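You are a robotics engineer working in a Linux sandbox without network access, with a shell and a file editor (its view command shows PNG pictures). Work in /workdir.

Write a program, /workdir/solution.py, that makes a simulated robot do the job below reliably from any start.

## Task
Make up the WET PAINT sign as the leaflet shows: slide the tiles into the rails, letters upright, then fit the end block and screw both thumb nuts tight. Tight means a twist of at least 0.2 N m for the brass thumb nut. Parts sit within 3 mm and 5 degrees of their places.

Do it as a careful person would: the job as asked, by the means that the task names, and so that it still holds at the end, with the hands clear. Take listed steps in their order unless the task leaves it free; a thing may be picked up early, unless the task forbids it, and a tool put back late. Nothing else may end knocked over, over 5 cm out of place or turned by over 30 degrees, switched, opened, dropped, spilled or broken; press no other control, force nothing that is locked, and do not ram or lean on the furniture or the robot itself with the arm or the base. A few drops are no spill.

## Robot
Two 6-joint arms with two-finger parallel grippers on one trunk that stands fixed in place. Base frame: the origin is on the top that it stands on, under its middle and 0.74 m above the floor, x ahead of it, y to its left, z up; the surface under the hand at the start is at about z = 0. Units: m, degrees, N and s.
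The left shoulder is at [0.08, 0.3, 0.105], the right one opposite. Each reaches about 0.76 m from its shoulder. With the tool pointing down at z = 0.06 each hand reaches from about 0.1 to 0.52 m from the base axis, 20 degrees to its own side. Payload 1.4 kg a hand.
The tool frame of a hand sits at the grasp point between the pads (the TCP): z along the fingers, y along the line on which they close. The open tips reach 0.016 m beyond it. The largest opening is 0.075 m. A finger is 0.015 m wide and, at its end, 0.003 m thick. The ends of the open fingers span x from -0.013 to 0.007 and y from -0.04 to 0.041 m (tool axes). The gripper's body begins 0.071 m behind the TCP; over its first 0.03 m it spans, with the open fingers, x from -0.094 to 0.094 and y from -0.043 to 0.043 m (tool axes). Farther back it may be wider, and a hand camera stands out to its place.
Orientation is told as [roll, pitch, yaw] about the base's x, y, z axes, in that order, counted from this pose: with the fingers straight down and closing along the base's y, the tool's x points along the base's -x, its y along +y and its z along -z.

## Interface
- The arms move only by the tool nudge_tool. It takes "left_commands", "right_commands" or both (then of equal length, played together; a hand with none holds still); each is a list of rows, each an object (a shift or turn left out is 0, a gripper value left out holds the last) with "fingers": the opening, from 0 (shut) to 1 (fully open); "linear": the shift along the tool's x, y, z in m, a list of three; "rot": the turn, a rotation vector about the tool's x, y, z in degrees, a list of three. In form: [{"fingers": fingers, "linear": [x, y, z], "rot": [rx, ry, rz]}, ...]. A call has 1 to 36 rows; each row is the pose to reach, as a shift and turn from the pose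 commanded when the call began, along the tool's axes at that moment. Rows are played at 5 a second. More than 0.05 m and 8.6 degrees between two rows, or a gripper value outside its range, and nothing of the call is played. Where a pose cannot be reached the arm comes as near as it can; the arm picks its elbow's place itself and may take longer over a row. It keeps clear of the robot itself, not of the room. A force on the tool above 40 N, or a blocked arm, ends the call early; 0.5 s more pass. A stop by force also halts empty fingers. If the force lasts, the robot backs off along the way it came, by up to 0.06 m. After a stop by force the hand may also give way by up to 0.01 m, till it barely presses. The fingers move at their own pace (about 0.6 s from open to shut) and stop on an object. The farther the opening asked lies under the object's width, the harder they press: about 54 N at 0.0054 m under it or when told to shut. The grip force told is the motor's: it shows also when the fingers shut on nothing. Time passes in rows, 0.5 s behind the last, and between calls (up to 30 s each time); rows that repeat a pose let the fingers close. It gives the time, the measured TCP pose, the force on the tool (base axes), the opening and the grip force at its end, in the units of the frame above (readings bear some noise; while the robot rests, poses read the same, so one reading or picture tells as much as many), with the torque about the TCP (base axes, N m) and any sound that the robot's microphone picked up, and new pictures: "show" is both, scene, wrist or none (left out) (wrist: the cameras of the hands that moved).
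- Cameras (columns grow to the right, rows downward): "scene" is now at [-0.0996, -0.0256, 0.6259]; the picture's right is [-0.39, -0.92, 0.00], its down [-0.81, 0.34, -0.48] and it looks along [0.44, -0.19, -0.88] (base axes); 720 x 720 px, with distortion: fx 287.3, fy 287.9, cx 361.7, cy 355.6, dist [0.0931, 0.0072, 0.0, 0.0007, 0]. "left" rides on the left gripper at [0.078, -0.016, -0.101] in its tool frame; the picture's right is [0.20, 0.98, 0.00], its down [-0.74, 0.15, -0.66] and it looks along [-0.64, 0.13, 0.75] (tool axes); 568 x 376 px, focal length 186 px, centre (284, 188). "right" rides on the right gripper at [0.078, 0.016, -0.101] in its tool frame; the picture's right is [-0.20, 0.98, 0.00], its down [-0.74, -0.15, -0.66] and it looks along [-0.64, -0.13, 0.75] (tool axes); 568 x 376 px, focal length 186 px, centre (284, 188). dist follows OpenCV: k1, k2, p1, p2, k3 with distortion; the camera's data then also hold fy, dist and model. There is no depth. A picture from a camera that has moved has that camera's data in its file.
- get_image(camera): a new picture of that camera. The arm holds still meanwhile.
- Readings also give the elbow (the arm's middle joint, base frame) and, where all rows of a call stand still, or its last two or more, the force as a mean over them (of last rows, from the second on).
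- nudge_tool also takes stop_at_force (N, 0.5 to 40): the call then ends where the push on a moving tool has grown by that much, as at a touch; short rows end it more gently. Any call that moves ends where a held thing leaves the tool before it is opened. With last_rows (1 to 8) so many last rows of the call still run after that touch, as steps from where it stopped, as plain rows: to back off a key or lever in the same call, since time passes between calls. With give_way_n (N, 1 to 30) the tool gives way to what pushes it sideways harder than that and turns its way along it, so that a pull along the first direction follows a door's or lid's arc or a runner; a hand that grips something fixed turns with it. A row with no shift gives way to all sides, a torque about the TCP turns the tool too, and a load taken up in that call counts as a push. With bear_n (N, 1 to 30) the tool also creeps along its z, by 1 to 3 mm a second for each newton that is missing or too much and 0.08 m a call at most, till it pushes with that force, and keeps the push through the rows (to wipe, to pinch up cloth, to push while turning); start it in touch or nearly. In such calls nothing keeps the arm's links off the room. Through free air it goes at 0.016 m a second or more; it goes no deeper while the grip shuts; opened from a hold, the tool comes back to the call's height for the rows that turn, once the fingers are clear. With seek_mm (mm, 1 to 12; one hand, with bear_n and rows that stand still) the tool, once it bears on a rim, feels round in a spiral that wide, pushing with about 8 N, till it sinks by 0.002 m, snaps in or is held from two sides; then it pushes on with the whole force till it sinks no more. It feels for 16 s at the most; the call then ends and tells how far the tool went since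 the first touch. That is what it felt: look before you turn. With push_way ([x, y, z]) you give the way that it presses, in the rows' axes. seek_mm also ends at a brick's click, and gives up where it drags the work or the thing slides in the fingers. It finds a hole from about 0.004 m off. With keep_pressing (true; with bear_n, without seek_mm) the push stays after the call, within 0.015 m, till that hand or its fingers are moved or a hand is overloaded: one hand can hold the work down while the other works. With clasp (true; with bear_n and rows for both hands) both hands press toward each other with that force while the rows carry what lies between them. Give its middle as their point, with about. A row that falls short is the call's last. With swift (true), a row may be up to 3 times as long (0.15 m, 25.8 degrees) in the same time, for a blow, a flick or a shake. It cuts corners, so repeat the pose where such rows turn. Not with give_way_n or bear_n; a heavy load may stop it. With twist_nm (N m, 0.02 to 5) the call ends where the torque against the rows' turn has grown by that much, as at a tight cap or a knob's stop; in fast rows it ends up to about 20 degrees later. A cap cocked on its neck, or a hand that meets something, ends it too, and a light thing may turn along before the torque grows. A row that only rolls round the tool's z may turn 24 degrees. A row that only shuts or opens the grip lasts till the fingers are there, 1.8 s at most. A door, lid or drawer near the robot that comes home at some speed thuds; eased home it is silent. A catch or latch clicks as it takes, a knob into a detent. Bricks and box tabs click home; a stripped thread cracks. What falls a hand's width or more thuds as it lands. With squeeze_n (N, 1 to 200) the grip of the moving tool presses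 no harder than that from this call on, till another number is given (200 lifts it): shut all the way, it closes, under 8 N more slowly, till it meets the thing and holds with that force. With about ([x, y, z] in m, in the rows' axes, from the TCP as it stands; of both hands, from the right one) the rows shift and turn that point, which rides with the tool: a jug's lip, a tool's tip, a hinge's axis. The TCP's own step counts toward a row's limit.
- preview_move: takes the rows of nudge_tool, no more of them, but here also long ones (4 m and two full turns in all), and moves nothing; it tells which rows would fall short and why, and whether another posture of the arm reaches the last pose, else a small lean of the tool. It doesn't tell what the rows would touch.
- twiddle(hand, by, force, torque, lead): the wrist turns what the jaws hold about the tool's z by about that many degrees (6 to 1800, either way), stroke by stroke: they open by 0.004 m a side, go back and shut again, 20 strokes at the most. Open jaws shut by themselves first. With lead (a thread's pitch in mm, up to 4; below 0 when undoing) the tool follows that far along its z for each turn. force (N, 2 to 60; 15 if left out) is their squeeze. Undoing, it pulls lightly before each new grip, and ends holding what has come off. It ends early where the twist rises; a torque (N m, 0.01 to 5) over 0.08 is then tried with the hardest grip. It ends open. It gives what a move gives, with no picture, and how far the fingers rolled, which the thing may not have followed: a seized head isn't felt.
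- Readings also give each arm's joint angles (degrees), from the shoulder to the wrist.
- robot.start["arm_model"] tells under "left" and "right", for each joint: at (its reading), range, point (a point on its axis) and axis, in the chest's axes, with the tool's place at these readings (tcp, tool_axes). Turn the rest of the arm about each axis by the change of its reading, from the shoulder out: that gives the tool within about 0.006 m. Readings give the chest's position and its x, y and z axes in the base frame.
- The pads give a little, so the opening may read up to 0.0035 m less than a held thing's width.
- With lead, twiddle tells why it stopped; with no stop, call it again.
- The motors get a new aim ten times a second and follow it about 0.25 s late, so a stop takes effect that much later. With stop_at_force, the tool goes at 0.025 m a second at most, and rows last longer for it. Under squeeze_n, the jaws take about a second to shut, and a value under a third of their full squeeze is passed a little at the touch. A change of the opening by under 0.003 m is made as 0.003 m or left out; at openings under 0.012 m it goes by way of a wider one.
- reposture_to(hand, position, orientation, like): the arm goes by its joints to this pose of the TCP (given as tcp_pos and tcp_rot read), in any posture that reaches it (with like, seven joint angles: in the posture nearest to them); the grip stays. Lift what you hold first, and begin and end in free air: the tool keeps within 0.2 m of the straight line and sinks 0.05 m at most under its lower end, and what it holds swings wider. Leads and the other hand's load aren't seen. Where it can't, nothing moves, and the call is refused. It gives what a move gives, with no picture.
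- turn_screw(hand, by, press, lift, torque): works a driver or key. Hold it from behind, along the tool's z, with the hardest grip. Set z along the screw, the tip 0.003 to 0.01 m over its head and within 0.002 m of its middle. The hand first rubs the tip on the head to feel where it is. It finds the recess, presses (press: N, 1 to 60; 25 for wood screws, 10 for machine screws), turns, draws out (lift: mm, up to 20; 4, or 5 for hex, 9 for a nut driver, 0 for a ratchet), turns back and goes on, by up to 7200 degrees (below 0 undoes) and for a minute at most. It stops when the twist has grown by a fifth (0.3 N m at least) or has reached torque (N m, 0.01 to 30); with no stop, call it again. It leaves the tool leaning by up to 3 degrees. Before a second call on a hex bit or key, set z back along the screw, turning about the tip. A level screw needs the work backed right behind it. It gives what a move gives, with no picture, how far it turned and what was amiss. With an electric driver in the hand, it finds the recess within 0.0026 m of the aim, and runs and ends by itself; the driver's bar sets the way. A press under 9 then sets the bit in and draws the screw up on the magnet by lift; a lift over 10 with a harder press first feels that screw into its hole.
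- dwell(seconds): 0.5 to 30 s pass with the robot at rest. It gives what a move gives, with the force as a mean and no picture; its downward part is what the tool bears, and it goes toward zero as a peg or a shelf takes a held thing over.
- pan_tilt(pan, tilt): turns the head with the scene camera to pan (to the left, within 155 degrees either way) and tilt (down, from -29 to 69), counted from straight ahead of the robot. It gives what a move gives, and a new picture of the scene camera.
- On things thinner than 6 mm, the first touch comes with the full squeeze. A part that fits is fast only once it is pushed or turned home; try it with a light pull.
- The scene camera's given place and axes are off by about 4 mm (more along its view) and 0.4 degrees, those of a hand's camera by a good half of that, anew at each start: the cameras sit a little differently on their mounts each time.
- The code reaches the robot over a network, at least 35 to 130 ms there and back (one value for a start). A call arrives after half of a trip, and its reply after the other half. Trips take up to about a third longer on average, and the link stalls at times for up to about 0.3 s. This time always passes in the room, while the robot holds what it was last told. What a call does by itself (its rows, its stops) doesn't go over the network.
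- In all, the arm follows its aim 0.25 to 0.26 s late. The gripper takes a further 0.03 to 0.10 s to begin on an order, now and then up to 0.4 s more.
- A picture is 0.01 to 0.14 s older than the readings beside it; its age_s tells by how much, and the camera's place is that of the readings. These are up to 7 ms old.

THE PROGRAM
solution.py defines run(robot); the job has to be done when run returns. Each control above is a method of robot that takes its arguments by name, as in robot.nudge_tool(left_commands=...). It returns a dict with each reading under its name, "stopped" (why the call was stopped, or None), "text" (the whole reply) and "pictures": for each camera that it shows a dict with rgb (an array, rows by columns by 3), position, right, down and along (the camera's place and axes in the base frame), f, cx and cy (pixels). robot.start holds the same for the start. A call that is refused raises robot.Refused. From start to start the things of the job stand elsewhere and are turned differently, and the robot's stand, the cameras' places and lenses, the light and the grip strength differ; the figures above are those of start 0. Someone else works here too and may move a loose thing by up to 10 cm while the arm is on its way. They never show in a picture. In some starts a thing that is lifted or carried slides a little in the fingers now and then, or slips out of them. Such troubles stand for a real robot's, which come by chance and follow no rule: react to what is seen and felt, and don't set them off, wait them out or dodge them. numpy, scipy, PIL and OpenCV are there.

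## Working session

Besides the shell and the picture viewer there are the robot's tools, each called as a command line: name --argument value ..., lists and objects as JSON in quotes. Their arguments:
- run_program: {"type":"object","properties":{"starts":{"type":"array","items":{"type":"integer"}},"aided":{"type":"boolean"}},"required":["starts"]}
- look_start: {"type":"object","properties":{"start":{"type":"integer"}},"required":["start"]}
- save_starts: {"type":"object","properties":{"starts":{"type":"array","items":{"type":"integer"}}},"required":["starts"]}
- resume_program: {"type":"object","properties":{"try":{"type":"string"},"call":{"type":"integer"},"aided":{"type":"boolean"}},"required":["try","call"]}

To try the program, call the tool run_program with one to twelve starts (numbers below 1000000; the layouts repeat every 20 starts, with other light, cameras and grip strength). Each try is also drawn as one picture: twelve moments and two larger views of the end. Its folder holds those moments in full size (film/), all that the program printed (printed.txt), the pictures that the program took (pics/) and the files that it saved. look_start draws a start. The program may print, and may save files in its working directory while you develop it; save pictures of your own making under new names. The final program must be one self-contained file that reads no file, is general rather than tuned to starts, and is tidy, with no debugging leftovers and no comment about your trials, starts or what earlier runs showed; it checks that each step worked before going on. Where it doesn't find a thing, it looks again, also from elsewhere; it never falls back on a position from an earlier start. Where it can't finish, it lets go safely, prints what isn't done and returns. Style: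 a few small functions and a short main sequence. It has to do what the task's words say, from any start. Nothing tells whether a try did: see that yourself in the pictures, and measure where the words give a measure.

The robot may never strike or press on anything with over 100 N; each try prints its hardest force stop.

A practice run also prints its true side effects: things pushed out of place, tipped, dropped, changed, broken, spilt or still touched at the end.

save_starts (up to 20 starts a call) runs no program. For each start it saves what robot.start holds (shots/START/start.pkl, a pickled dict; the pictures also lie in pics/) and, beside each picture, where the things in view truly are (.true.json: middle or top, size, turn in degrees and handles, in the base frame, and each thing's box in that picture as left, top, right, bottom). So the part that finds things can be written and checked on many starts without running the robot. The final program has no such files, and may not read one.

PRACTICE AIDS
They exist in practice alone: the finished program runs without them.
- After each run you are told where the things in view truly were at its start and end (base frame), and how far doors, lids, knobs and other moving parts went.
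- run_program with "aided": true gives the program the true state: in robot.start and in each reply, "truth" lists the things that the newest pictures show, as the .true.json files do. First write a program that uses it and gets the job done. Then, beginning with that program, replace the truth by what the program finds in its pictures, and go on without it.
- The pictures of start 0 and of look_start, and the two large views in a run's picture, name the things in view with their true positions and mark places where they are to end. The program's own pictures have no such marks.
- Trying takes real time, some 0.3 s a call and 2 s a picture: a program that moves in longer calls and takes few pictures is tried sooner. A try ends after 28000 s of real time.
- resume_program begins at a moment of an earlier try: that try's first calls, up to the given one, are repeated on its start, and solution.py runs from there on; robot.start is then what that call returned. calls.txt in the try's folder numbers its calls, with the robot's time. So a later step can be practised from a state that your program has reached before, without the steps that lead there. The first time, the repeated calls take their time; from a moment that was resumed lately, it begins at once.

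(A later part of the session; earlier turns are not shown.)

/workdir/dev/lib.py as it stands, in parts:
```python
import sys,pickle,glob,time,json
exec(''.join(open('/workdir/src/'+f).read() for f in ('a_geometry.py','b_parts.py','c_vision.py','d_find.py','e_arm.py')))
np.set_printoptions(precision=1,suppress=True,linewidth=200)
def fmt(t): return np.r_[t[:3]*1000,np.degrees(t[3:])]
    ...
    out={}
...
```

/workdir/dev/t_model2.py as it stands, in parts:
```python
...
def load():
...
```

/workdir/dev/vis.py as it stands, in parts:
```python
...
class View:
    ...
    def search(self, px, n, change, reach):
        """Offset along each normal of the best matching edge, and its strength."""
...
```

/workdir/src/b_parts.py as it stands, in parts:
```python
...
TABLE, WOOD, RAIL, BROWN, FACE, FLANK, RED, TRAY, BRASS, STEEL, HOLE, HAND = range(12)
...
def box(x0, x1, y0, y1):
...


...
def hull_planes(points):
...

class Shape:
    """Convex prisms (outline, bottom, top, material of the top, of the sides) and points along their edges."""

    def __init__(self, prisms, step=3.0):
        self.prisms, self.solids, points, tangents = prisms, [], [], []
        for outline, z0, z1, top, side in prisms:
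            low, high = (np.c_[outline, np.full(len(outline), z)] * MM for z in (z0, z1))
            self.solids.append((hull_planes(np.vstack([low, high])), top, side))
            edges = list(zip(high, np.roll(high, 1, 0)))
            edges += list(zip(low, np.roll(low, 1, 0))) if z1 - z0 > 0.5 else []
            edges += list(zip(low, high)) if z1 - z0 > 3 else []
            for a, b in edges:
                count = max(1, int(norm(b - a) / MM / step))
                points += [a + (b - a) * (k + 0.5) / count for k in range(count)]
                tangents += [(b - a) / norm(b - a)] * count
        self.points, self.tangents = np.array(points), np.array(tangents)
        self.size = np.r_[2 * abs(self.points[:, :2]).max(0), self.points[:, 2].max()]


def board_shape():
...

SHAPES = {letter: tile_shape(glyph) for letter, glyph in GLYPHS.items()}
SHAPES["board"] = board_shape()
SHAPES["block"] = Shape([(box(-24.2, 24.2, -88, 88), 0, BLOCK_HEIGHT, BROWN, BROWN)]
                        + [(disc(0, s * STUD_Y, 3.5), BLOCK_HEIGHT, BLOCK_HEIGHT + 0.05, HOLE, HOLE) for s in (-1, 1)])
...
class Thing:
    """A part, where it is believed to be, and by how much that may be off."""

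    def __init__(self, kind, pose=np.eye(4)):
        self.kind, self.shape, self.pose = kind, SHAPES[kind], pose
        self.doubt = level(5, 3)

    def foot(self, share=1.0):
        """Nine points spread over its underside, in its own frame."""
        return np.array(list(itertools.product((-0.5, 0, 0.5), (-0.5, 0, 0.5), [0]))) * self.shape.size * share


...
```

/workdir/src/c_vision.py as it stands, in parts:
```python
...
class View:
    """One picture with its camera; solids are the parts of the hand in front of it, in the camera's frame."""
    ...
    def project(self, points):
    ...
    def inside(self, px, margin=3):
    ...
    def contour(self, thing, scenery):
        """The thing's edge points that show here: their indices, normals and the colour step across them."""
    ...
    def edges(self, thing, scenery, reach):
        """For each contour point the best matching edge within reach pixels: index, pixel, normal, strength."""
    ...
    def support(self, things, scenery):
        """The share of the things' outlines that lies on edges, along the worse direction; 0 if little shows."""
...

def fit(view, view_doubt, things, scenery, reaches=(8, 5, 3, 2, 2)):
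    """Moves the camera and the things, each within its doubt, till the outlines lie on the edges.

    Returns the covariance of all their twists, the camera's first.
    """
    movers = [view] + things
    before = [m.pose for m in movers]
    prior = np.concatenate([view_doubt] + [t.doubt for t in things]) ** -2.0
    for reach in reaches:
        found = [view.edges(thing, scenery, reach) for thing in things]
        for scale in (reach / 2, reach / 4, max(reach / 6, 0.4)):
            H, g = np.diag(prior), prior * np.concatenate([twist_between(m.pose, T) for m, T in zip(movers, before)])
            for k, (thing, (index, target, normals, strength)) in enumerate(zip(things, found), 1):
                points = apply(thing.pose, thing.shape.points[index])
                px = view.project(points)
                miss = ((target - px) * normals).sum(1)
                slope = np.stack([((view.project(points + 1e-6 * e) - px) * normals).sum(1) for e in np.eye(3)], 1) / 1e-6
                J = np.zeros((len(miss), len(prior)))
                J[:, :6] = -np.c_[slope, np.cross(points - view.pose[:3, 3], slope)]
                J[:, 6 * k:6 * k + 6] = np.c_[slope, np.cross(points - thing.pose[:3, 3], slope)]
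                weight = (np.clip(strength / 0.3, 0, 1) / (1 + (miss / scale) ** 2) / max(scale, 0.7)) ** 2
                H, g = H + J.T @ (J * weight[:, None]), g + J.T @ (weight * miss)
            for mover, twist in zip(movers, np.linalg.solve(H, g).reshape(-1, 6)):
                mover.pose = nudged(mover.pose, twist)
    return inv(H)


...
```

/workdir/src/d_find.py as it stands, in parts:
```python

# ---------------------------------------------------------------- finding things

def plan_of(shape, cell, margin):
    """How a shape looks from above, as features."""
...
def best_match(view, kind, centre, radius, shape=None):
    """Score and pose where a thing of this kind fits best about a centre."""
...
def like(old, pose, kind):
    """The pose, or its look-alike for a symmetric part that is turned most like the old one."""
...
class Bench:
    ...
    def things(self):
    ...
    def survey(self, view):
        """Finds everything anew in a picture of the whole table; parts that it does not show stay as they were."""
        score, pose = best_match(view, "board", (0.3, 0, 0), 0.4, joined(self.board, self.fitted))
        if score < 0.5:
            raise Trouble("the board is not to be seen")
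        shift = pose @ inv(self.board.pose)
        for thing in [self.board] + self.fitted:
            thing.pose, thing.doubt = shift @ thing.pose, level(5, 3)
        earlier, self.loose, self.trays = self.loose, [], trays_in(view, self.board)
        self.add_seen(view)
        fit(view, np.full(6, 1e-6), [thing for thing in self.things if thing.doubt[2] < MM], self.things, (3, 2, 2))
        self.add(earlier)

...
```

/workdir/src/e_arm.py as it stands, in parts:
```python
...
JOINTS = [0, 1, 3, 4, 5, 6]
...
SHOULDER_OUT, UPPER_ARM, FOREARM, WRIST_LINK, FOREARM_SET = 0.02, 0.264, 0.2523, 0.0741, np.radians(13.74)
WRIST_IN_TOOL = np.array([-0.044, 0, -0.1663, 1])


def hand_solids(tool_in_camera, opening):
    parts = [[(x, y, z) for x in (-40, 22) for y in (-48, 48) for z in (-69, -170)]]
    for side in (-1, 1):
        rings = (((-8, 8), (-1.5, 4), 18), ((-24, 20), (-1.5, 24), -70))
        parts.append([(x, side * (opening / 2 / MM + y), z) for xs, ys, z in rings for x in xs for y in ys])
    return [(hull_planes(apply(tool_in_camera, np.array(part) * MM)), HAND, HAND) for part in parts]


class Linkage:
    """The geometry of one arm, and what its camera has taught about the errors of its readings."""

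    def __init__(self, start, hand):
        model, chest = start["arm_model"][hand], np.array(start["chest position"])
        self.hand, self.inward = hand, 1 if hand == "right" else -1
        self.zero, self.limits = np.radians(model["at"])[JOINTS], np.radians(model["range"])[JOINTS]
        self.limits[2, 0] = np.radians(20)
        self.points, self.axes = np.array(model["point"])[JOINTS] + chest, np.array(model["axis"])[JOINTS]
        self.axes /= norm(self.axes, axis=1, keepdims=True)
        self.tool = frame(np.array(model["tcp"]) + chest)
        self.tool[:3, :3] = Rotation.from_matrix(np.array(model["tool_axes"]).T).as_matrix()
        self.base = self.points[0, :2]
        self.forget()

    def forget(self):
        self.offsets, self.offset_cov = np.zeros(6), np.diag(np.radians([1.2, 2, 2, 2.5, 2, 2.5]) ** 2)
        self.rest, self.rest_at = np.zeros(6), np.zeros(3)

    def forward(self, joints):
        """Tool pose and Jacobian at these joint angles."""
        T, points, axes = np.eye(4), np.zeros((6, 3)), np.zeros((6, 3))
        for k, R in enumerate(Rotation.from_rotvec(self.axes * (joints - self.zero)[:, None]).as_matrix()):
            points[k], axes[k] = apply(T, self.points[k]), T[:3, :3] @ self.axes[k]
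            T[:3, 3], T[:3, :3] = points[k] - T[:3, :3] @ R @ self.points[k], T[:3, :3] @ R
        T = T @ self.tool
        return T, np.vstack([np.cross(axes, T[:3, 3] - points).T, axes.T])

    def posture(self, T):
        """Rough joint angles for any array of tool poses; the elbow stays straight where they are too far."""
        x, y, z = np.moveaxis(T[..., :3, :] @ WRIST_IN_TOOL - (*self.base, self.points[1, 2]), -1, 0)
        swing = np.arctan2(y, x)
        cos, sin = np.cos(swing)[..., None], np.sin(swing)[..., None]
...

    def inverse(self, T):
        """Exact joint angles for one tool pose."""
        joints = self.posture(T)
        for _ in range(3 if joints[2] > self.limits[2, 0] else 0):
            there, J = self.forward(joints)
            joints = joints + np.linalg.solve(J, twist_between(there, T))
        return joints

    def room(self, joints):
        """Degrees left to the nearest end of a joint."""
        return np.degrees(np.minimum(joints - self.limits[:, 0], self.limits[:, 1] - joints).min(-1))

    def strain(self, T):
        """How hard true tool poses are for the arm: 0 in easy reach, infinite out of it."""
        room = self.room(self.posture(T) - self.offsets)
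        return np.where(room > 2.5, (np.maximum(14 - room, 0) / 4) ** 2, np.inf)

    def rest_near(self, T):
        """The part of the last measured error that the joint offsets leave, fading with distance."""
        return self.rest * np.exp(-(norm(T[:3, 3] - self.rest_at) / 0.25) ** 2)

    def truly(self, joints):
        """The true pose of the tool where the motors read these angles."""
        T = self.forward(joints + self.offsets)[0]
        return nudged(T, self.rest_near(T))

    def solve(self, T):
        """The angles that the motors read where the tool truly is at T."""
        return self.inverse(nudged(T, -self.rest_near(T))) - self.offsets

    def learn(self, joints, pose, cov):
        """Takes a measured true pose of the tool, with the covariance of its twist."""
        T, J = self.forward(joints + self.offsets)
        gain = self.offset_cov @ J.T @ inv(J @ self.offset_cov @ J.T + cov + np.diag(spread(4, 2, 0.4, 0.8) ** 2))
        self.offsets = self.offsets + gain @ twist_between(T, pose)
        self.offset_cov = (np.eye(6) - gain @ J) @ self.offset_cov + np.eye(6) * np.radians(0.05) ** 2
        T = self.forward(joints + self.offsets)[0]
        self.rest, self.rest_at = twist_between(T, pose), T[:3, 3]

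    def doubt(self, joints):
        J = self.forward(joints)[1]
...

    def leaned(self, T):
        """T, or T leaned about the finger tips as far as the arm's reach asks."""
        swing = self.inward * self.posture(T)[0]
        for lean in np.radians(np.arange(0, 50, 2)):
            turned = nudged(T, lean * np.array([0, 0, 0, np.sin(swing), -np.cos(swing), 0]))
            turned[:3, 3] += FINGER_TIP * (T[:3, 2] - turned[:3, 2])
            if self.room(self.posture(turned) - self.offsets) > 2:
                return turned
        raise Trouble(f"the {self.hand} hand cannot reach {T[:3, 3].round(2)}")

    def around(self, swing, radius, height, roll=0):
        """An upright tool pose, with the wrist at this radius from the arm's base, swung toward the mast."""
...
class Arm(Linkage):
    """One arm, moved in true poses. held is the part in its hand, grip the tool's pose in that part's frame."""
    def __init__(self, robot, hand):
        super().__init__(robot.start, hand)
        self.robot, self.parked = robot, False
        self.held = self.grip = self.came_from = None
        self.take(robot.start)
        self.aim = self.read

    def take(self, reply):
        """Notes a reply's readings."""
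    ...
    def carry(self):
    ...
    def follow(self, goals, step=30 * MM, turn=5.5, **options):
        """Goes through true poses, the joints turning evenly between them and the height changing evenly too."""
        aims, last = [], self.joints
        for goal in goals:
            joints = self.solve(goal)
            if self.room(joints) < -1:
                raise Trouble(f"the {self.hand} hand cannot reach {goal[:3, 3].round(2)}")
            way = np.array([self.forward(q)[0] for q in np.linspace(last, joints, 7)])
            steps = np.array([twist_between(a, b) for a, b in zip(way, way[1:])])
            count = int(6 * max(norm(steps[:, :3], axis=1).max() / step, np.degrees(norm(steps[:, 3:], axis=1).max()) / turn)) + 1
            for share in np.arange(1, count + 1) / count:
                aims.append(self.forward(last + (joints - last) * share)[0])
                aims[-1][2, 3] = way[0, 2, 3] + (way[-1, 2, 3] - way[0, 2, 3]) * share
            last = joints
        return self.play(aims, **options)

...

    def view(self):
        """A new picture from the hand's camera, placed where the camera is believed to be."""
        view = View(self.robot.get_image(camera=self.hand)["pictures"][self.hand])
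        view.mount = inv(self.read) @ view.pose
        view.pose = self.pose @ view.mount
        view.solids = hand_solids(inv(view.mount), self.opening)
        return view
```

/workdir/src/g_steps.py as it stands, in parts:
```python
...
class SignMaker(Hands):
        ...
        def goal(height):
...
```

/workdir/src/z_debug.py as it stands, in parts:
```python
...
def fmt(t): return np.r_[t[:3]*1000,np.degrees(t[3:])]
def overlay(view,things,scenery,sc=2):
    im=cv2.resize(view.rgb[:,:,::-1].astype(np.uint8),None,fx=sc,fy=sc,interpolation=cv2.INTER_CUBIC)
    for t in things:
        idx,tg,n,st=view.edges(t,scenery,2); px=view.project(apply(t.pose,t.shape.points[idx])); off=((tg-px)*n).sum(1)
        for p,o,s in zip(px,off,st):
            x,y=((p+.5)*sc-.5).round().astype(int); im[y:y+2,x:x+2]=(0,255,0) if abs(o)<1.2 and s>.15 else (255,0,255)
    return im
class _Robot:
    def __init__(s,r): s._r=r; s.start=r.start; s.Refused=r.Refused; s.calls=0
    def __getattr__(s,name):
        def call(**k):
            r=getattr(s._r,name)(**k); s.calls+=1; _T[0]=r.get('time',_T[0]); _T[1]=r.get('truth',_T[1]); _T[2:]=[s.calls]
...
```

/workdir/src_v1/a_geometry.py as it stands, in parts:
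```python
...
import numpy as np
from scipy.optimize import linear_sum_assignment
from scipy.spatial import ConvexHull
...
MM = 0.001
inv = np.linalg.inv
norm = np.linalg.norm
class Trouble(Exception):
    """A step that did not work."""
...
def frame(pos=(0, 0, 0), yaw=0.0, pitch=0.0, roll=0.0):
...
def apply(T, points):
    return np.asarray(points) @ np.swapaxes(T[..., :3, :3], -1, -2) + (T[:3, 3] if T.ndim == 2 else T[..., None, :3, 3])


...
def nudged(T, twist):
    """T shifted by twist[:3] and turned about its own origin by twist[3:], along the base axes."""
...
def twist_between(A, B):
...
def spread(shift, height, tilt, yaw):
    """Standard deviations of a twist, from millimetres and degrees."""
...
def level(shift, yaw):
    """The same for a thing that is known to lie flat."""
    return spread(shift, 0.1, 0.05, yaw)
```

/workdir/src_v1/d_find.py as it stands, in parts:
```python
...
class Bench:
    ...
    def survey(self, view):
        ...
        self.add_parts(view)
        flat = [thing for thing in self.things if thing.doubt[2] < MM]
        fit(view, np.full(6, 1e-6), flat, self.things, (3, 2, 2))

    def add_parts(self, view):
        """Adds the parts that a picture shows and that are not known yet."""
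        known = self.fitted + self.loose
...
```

View /workdir/tmp/v.png

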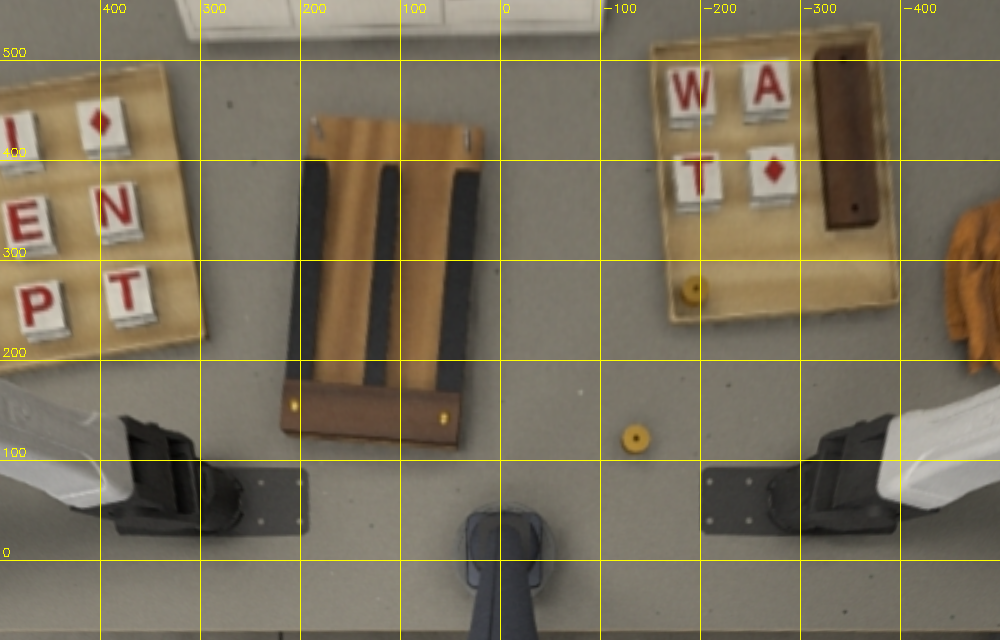

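```bash
cd /workdir && python3 - <<'E'
import re
def sub(f,a,b,n=1):
    s=open('src/'+f).read(); assert s.count(a)>=1,(f,a); open('src/'+f,'w').write(s.replace(a,b) if n==0 else s.replace(a,b,n))
# geometry
sub('a_geometry.py','from scipy.optimize','from scipy.linalg import block_diag\nfrom scipy.optimize')
sub('a_geometry.py','''    return np.asarray(points) @ np.swapaxes(T[..., :3, :3], -1, -2) + (T[:3, 3] if T.ndim == 2 else T[..., None, :3, 3])
''','''    shift = T[:3, 3] if T.ndim == 2 else T[..., None, :3, 3]
    return np.asarray(points) @ np.swapaxes(T[..., :3, :3], -1, -2) + shift
''')
sub('a_geometry.py','''    return spread(shift, 0.1, 0.05, yaw)
''','''    return spread(shift, 0.1, 0.05, yaw)


def independent(*spreads):
    return np.diag(np.concatenate(spreads) ** 2)


EXACT = np.full(6, 1e-6)


''')
# parts
sub('b_parts.py','''    """Convex prisms (outline, bottom, top, material of the top, of the sides) and points along their edges."""
''','''    """Convex prisms (outline, bottom, top, material of the top, of the sides) and points along their edges.

    A prism that tapers has two outlines.
    """
''')
sub('b_parts.py','''            low, high = (np.c_[outline, np.full(len(outline), z)] * MM for z in (z0, z1))
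''','''            rings = np.broadcast_to(outline, (2, *np.shape(outline)[-2:]))
            low, high = (np.c_[ring, np.full(len(ring), z)] * MM for ring, z in zip(rings, (z0, z1)))
''')
sub('b_parts.py','''SHAPES = {letter:''','''def fingers_shape():
    """The fully open fingers in the tool's frame."""
    cuts = ((-35, -39.6, 9.4, 12.7), (-20.8, -32.3, 9.4, 7.6), (-2.8, -20.4, 7.1, 4.9),
            (9.2, -11.2, 7.7, 2.5), (16.7, -3.4, 7.7, 0.3))
    prisms = []
    for side in (-1, 1):
        rings = [box(x0, x1, side * 37.5, side * (37.5 + thick)) for _, x0, x1, thick in cuts]
        prisms += [(rings[k:k + 2], cuts[k][0], cuts[k + 1][0], RAIL, RAIL) for k in range(len(cuts) - 1)]
    return Shape(prisms, 1.5)


SHAPES = {letter:''')
sub('b_parts.py','''SHAPES["board"] = board_shape()
''','''SHAPES["board"], SHAPES["fingers"] = board_shape(), fingers_shape()
''')
sub('b_parts.py','''    """A part, where it is believed to be, and by how much that may be off."""''','''    """A part, where it is believed to be, and the doubt that has arisen about that since it was last measured."""''')
sub('b_parts.py','''    def foot(self''','''    def correct(self, twist):
        self.pose = nudged(self.pose, twist)

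    def foot(self''')
s=open('src/c_vision.py').read()
s=s[:s.index('def fit(view')]+'''def misses(view, thing, found, scale):
    """Weighted distances from a thing's outline to the edges found, and their slopes by camera and thing twist."""
    index, target, normals, strength = found
    points = apply(thing.pose, thing.shape.points[index])
    px = view.project(points)
    miss = ((target - px) * normals).sum(1)
    slope = np.stack([((view.project(points + 1e-6 * e) - px) * normals).sum(1) for e in np.eye(3)], 1) / 1e-6
    by_camera, by_thing = (np.c_[slope, np.cross(points - T[:3, 3], slope)] for T in (view.pose, thing.pose))
    weight = np.clip(strength / 0.3, 0, 1) / (1 + (miss / scale) ** 2) / max(scale, 0.7)
    return weight * miss, weight[:, None] * np.c_[-by_camera, by_thing]


def fit(view, things, scenery, prior, reaches, expected=None, ignored=()):
    """Moves the camera and the things till the outlines lie on the edges; returns the covariance of their twists.

    prior is that covariance beforehand, the camera's first, about the expected poses (else the present ones).
    """
    movers, known = [view] + things, inv(prior)
    expected = expected or [mover.pose for mover in movers]
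    for reach in reaches:
        found = {thing: view.edges(thing, scenery, reach) for thing in things if thing not in ignored}
        for scale in (reach / 2, reach / 4, max(reach / 6, 0.4)):
            H, g = known.copy(), known @ np.concatenate([twist_between(m.pose, T) for m, T in zip(movers, expected)])
            for thing in found:
                miss, J = misses(view, thing, found[thing], scale)
                rows = np.r_[:6, 6 * movers.index(thing) + np.arange(6)]
                H[np.ix_(rows, rows)] += J.T @ J
                g[rows] += J.T @ miss
            for mover, twist in zip(movers, np.linalg.solve(H, g).reshape(-1, 6)):
                mover.pose = nudged(mover.pose, twist)
    return inv(H)


def line_up(view, things, cov):
    """Tries many camera poses within the covariance, and takes the one that lays the outlines nearest to edges."""
    marks = [np.zeros((0, 9))]
    for thing in things:
        index, normals, step = view.contour(thing, things)
        wanted = normals[:, :, None] * (step / (step ** 2).sum(1, keepdims=True))[:, None]
        marks.append(np.c_[apply(thing.pose, thing.shape.points[index]), wanted.reshape(-1, 6)])
    marks = np.vstack(marks)
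    marks, best, random = marks[::len(marks) // 300 + 1], np.zeros((1, 6)), np.random.default_rng(0)
    for blur, share, count in ((4, 1.5, 5000), (2.5, 0.4, 60), (1.8, 0.15, 40)):
        soft = cv2.GaussianBlur(view.feat, (0, 0), blur) * blur / 2.8
        slopes = np.dstack([cv2.Sobel(soft, -1, 1, 0), cv2.Sobel(soft, -1, 0, 1)])
        twists = np.vstack(best[:, None] + share * random.multivariate_normal(np.zeros(6), cov, (len(best), count)))
        turns = Rotation.from_rotvec(twists[:, 3:]).as_matrix() @ view.pose[:3, :3]
        q = (marks[:, :3] - view.pose[:3, 3] - twists[:, None, :3]) @ turns
        px = q[..., :2] / q[..., 2:] * view.focal + view.centre
        at = np.clip(px.round().astype(int), 0, np.array(view.rgb.shape[1::-1]) - 1)
        match = np.clip(np.einsum("rnc,nc->rn", slopes[at[..., 1], at[..., 0]], marks[:, 3:]), -0.2, 0.6)
        best = twists[np.argsort(-(match * view.inside(px)).sum(1))[:40]]
    view.pose = nudged(view.pose, best[0])


'''
open('src/c_vision.py','w').write(s)
sub('d_find.py','''        fit(view, np.full(6, 1e-6), [thing for thing in self.things if thing.doubt[2] < MM], self.things, (3, 2, 2))
''','''        flat = [thing for thing in self.things if thing.doubt[2] < MM]
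        fit(view, flat, self.things, independent(EXACT, *[thing.doubt for thing in flat]), (3, 2, 2))
        for part in earlier:
            part.doubt = np.maximum(part.doubt, level(5, 3))
''')
sub('d_find.py','\n\n# ---------------------------------------------------------------- finding things','# ---------------------------------------------------------------- finding things')
s=open('src/e_arm.py').read()
a=s.index('def hand_solids'); b=s.index('    def forward(')
s=s[:a]+'''def hand_solids(tool_in_camera, opening):
    """What the gripper may hide from its own camera."""
    parts = [[(x, y, z) for x in (-40, 22) for y in (-48, 48) for z in (-69, -170)]]
    for side in (-1, 1):
        rings = (((-7, 9.5), (-1, 3), 18), ((-15, 10), (-1, 5), 9), ((-64, 14), (-1, 27), -70))
        parts.append([(x, side * (opening / 2 / MM + y), z) for xs, ys, z in rings for x in xs for y in ys])
    return [(hull_planes(apply(tool_in_camera, np.array(part) * MM)), HAND, HAND) for part in parts]


class Linkage:
    """The geometry of one arm, and the errors of its readings as its camera has measured them.

    The errors are the offsets of the six joints, a twist of the arm's foot and a twist of its flange.
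    rest is what they leave unexplained at the place of the last picture.
    """

    def __init__(self, start, hand):
        model, chest = start["arm_model"][hand], np.array(start["chest position"])
        self.hand, self.inward = hand, 1 if hand == "right" else -1
        self.zero, self.limits = np.radians(model["at"])[JOINTS], np.radians(model["range"])[JOINTS]
        self.limits[2, 0] = LEAST_ELBOW
        self.points, self.axes = np.array(model["point"])[JOINTS] + chest, np.array(model["axis"])[JOINTS]
        self.axes /= norm(self.axes, axis=1, keepdims=True)
        self.tool = frame(np.array(model["tcp"]) + chest)
        self.tool[:3, :3] = Rotation.from_matrix(np.array(model["tool_axes"]).T).as_matrix()
        self.base = self.points[0, :2]
        self.forget()

    def forget(self):
        """Drops what has been measured; returns the covariance of the errors, which are least in the arm's middle."""
        self.errors, self.rest, self.rest_at = np.zeros(18), np.zeros(6), np.zeros(3)
        mix = np.eye(18)
        mix[6:9] -= self.slopes(self.posture(self.around(0, 0.31, 0.1)), np.eye(4))[:3]
        mix[6:9, 6:9] = np.eye(3)
        offsets = np.radians([0.8, 1.2, 1.2, 4, 2, 2])
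        return mix @ independent(offsets, spread(4, 4, 1, 0.4), spread(1.5, 1.5, 0.6, 0.6)) @ mix.T

    def correct(self, change):
        self.errors = self.errors + change

'''+s[b:]
a=s.index('    def inverse('); b=s.index('    def leaned(')
s=s[:a]+'''    def inverse(self, T):
        """Exact joint angles for one tool pose."""
        joints = self.posture(T)
        for _ in range(4):
            there, J = self.forward(joints)
            joints = joints + np.linalg.solve(J.T @ J + 1e-6 * np.eye(6), J.T @ twist_between(there, T))
            joints[2] = max(joints[2], FOREARM_SET + 0.1)
        return joints

    def ends(self, errors):
        """The errors of foot and flange as poses."""
        foot = frame((*self.base, 0))
        return nudged(foot, errors[6:12]) @ inv(foot), nudged(np.eye(4), errors[12:])

    def modelled(self, joints, errors):
        foot, flange = self.ends(errors)
        return foot @ self.forward(joints + errors[:6])[0] @ flange

    def slopes(self, joints, mount):
        """How the errors twist something that rides on the tool."""
        T, *others = (self.modelled(joints, self.errors + step) @ mount for step in 1e-6 * np.eye(19, 18, -1))
        return np.array([twist_between(T, other) for other in others]).T / 1e-6

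    def rest_near(self, T):
        return self.rest * np.exp(-(norm(T[:3, 3] - self.rest_at) / 0.2) ** 2)

    def truly(self, joints):
        """The true pose of the tool where the motors read these angles."""
        T = self.modelled(joints, self.errors)
        return nudged(T, self.rest_near(T))

    def solve(self, T):
        """The angles that the motors read where the tool truly is at T."""
        foot, flange = self.ends(self.errors)
        return self.inverse(inv(foot) @ nudged(T, -self.rest_near(T)) @ inv(flange)) - self.errors[:6]

    def angles(self, T):
        """The same, roughly, for any array of true poses."""
        foot, flange = self.ends(self.errors)
        return self.posture(inv(foot) @ T @ inv(flange)) - self.errors[:6]

    def room(self, T):
        """Degrees left to the nearest end of a joint at these true poses."""
        joints = self.angles(T)
        return np.degrees(np.minimum(joints - self.limits[:, 0], self.limits[:, 1] - joints).min(-1))

    def strain(self, T):
        """How hard true poses are for the arm: 0 in easy reach, infinite out of it."""
        room, near_mast = self.room(T), np.maximum(np.degrees(self.angles(T)[..., 0]) - 60, 0)
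        return np.where(room > 2.5, (np.maximum(14 - room, 0) / 4) ** 2 + (near_mast / 10) ** 2, np.inf)

'''+s[b:]
s=s.replace('''            if self.room(self.posture(turned) - self.offsets) > 2:
                return turned
        raise Trouble(f"the {self.hand} hand cannot reach {T[:3, 3].round(2)}")
''','''            if self.room(turned) > 2:
                return turned
        return T
''')
s=s.replace('WRIST_IN_TOOL = np.array([-0.044, 0, -0.1663, 1])','WRIST_IN_TOOL, LEAST_ELBOW = np.array([-0.044, 0, -0.1663, 1]), np.radians(29)')
s=s.replace('''        self.aim = self.read

    def take(''','''        self.aim, self.lens = self.read, np.eye(4)
        self.lens = self.find_lens(robot.start["pictures"][hand])

    def take(''')
s=s.replace('''            joints = self.solve(goal)
            if self.room(joints) < -1:
                raise Trouble(f"the {self.hand} hand cannot reach {goal[:3, 3].round(2)}")
''','''            joints = self.solve(goal)
''')
a=s.index('    def view(')
s=s[:a]+'''    def find_lens(self, picture):
        """How the hand's camera sits against its given place, from the open fingers in its picture."""
        view, fingers = View(picture), Thing("fingers", self.read)
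        given = view.pose
        fit(view, [fingers], [fingers], independent(spread(2.5, 3, 0.25, 0.25), EXACT), (10, 6, 4, 3, 2, 2))
        return inv(given) @ view.pose if view.support([fingers], [fingers]) > 0.6 else np.eye(4)

    def view(self):
        """A new picture from the hand's camera, placed where the camera is believed to be."""
        view = View(self.robot.get_image(camera=self.hand)["pictures"][self.hand])
        view.mount, self.rest = inv(self.read) @ view.pose @ self.lens, np.zeros(6)
        self.carry()
        view.pose, view.solids = self.pose @ view.mount, hand_solids(inv(view.mount), self.opening)
        return view


# ---------------------------------------------------------------- learning from the hand cameras

LEAST_SUPPORT = dict.fromkeys(SHAPES, 0.55) | {"board": 0.42, "block": 0.4, "nut": 0.45}
JITTER, DRIFT = spread(1.2, 1, 0.25, 0.25), spread(0.3, 0.05, 0.03, 0.15)


class Belief:
    """A Kalman filter over the errors of both arms and the poses of the things."""

    def __init__(self, arms):
        self.arms, self.cov = arms, block_diag(*[arm.forget() for arm in arms])
        self.drop_things()

    def drop_things(self):
        self.rows = {arm: np.arange(18) + 18 * k for k, arm in enumerate(self.arms)}
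        self.cov = self.cov[:36, :36]

    def expect(self, arm, view, things, jitter):
        """How the twists of camera and things hang on the filter's state, and their covariance."""
        for thing in things:
            if thing not in self.rows:
                self.rows[thing], self.cov = np.arange(6) + len(self.cov), np.pad(self.cov, (0, 6))
            self.cov[self.rows[thing], self.rows[thing]] += thing.doubt ** 2
            thing.doubt = DRIFT
        picks = np.eye(len(self.cov))
        A = np.vstack([arm.slopes(arm.joints, view.mount) @ picks[self.rows[arm]]] + [picks[self.rows[t]] for t in things])
        return A, A @ self.cov @ A.T + independent(jitter, np.zeros(6 * len(things)))

    def update(self, A, prior, twists, cov):
        gain = self.cov @ A.T @ inv(prior)
        change = gain @ twists
        self.cov = self.cov - gain @ (prior - cov) @ gain.T
        self.cov = (self.cov + self.cov.T) / 2 + np.diag((0.1 * change) ** 2)
        for owner, rows in self.rows.items():
            owner.correct(change[rows])

    def measure(self, arm, view, things, wanted, effort):
        """Learns from a picture if it shows the wanted thing (or any, with none); effort widens the search."""
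        if wanted and effort:
            wanted.doubt = level(4 * effort, 2 * effort)
        A, prior = self.expect(arm, view, things, JITTER * (1 + 2 * effort))
        movers = [view] + things
        expected = [mover.pose for mover in movers]
        if effort or np.degrees(np.diag(prior)[3:6].max() ** 0.5) > 1:
            line_up(view, things, prior[:6, :6])
        if effort == 2 and wanted:
            wanted.pose = like(wanted.pose, best_match(view, wanted.kind, wanted.pose[:3, 3], 40 * MM, wanted.shape)[1], wanted.kind)
        fit(view, things, things, prior, (8, 5, 3, 2), expected)
        unseen = [thing for thing in things if view.support([thing], things) < LEAST_SUPPORT[thing.kind]]
        cov = fit(view, things, things, prior, (2,), expected, unseen)
        good = wanted not in unseen if wanted else view.support(things, things) > 0.55
        twists, tool = [twist_between(T, mover.pose) for mover, T in zip(movers, expected)], view.pose @ inv(view.mount)
        for mover, T in zip(movers, expected):
            mover.pose = T
        if good:
            self.update(A, prior, np.concatenate(twists), cov)
            view.pose, arm.rest_at = tool @ view.mount, tool[:3, 3]
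            arm.rest = twist_between(arm.modelled(arm.joints, arm.errors), tool)
            arm.carry()
        return good
'''
open('src/e_arm.py','w').write(s)
E
cat > dev/t_lens.py <<'E'
exec(open('/workdir/dev/lib.py').read())
class R: pass
for n in range(20):
    r=R(); r.start=pickle.load(open(f'/workdir/shots/{n}/start.pkl','rb')); o=[]
    for h in('left','right'):
        a=Arm(r,h); v=View(r.start['pictures'][h]); g=v.pose; v.pose=g@a.lens; f=Thing('fingers',a.read)
        o.append('%s %.2f n%d'%(fmt(twist_between(inv(a.read)@g,inv(a.read)@v.pose)),v.support([f],[f]),len(v.contour(f,[f])[0])))
    print(n,*o)
E
python3 dev/t_lens.py
```

```text
0 [0. 0. 0. 0. 0. 0.] 0.04 n248 [0. 0. 0. 0. 0. 0.] 0.29 n248
1 [0. 0. 0. 0. 0. 0.] 0.08 n248 [0. 0. 0. 0. 0. 0.] 0.00 n248
2 [0. 0. 0. 0. 0. 0.] 0.12 n247 [0. 0. 0. 0. 0. 0.] 0.16 n248
3 [0. 0. 0. 0. 0. 0.] 0.09 n248 [0. 0. 0. 0. 0. 0.] 0.00 n248
4 [0. 0. 0. 0. 0. 0.] 0.00 n248 [0. 0. 0. 0. 0. 0.] 0.04 n248
5 [0. 0. 0. 0. 0. 0.] 0.25 n247 [0. 0. 0. 0. 0. 0.] 0.00 n248
6 [0. 0. 0. 0. 0. 0.] 0.02 n248 [0. 0. 0. 0. 0. 0.] 0.15 n248
7 [0. 0. 0. 0. 0. 0.] 0.01 n248 [0. 0. 0. 0. 0. 0.] 0.13 n248
8 [0. 0. 0. 0. 0. 0.] 0.00 n248 [0. 0. 0. 0. 0. 0.] 0.04 n248
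9 [0. 0. 0. 0. 0. 0.] 0.03 n248 [0. 0. 0. 0. 0. 0.] 0.16 n248
10 [0. 0. 0. 0. 0. 0.] 0.11 n248 [0. 0. 0. 0. 0. 0.] 0.11 n248
11 [0. 0. 0. 0. 0. 0.] 0.00 n248 [0. 0. 0. 0. 0. 0.] 0.14 n248
12 [0. 0. 0. 0. 0. 0.] 0.20 n248 [0. 0. 0. 0. 0. 0.] 0.01 n248
13 [0. 0. 0. 0. 0. 0.] 0.00 n247 [0. 0. 0. 0. 0. 0.] 0.25 n248
14 [0. 0. 0. 0. 0. 0.] 0.10 n248 [0. 0. 0. 0. 0. 0.] 0.18 n248
15 [0. 0. 0. 0. 0. 0.] 0.01 n248 [0. 0. 0. 0. 0. 0.] 0.00 n248
16 [0. 0. 0. 0. 0. 0.] 0.00 n247 [0. 0. 0. 0. 0. 0.] 0.00 n248
17 [0. 0. 0. 0. 0. 0.] 0.00 n247 [0. 0. 0. 0. 0. 0.] 0.02 n248
18 [0. 0. 0. 0. 0. 0.] 0.08 n248 [0. 0. 0. 0. 0. 0.] 0.01 n248
19 [0. 0. 0. 0. 0. 0.] 0.10 n247 [0. 0. 0. 0. 0. 0.] 0.03 n248
```

```bash
cd /workdir && cat > dev/t_lens2.py <<'E'
exec(open('/workdir/dev/lib.py').read())
exec('def overlay'+open('/workdir/src/z_debug.py').read().split('def overlay')[1].split('class _Robot')[0])
class R: pass
ims=[]
for n in (0,1):
    r=R(); r.start=pickle.load(open(f'/workdir/shots/{n}/start.pkl','rb'))
    for h in('left','right'):
        a=Arm(r,h); v=View(r.start['pictures'][h]); g=v.pose; f=Thing('fingers',a.read)
        fit(v,[f],[f],independent(spread(2.5, 3, 0.25, 0.25), EXACT), (10, 6, 4, 3, 2, 2))
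        print(fmt(twist_between(inv(a.read)@g,inv(a.read)@v.pose)),np.percentile(v.edges(f,[f],2)[3],[10,50,90])*10)
        ims.append(overlay(v,[f],[f],3)[420:900,510:1200])
cv2.imwrite('/workdir/tmp/v.png',np.vstack([np.hstack(ims[:2]),np.hstack(ims[2:])]))
E
python3 dev/t_lens2.py
```

```text
[ 3.5  2.   2.5  0.2  0.1 -0.2] [0.1 6.  8.5]
[-1.3 -0.6 -1.4 -0.2 -0.   0.2] [0.  4.3 8.2]
[-1.8  1.5  0.3  0.2 -0.  -0.1] [0.  5.8 9. ]
[ 2.4 -3.5 -2.2 -0.1  0.   0.2] [0.  4.3 8.7]
```

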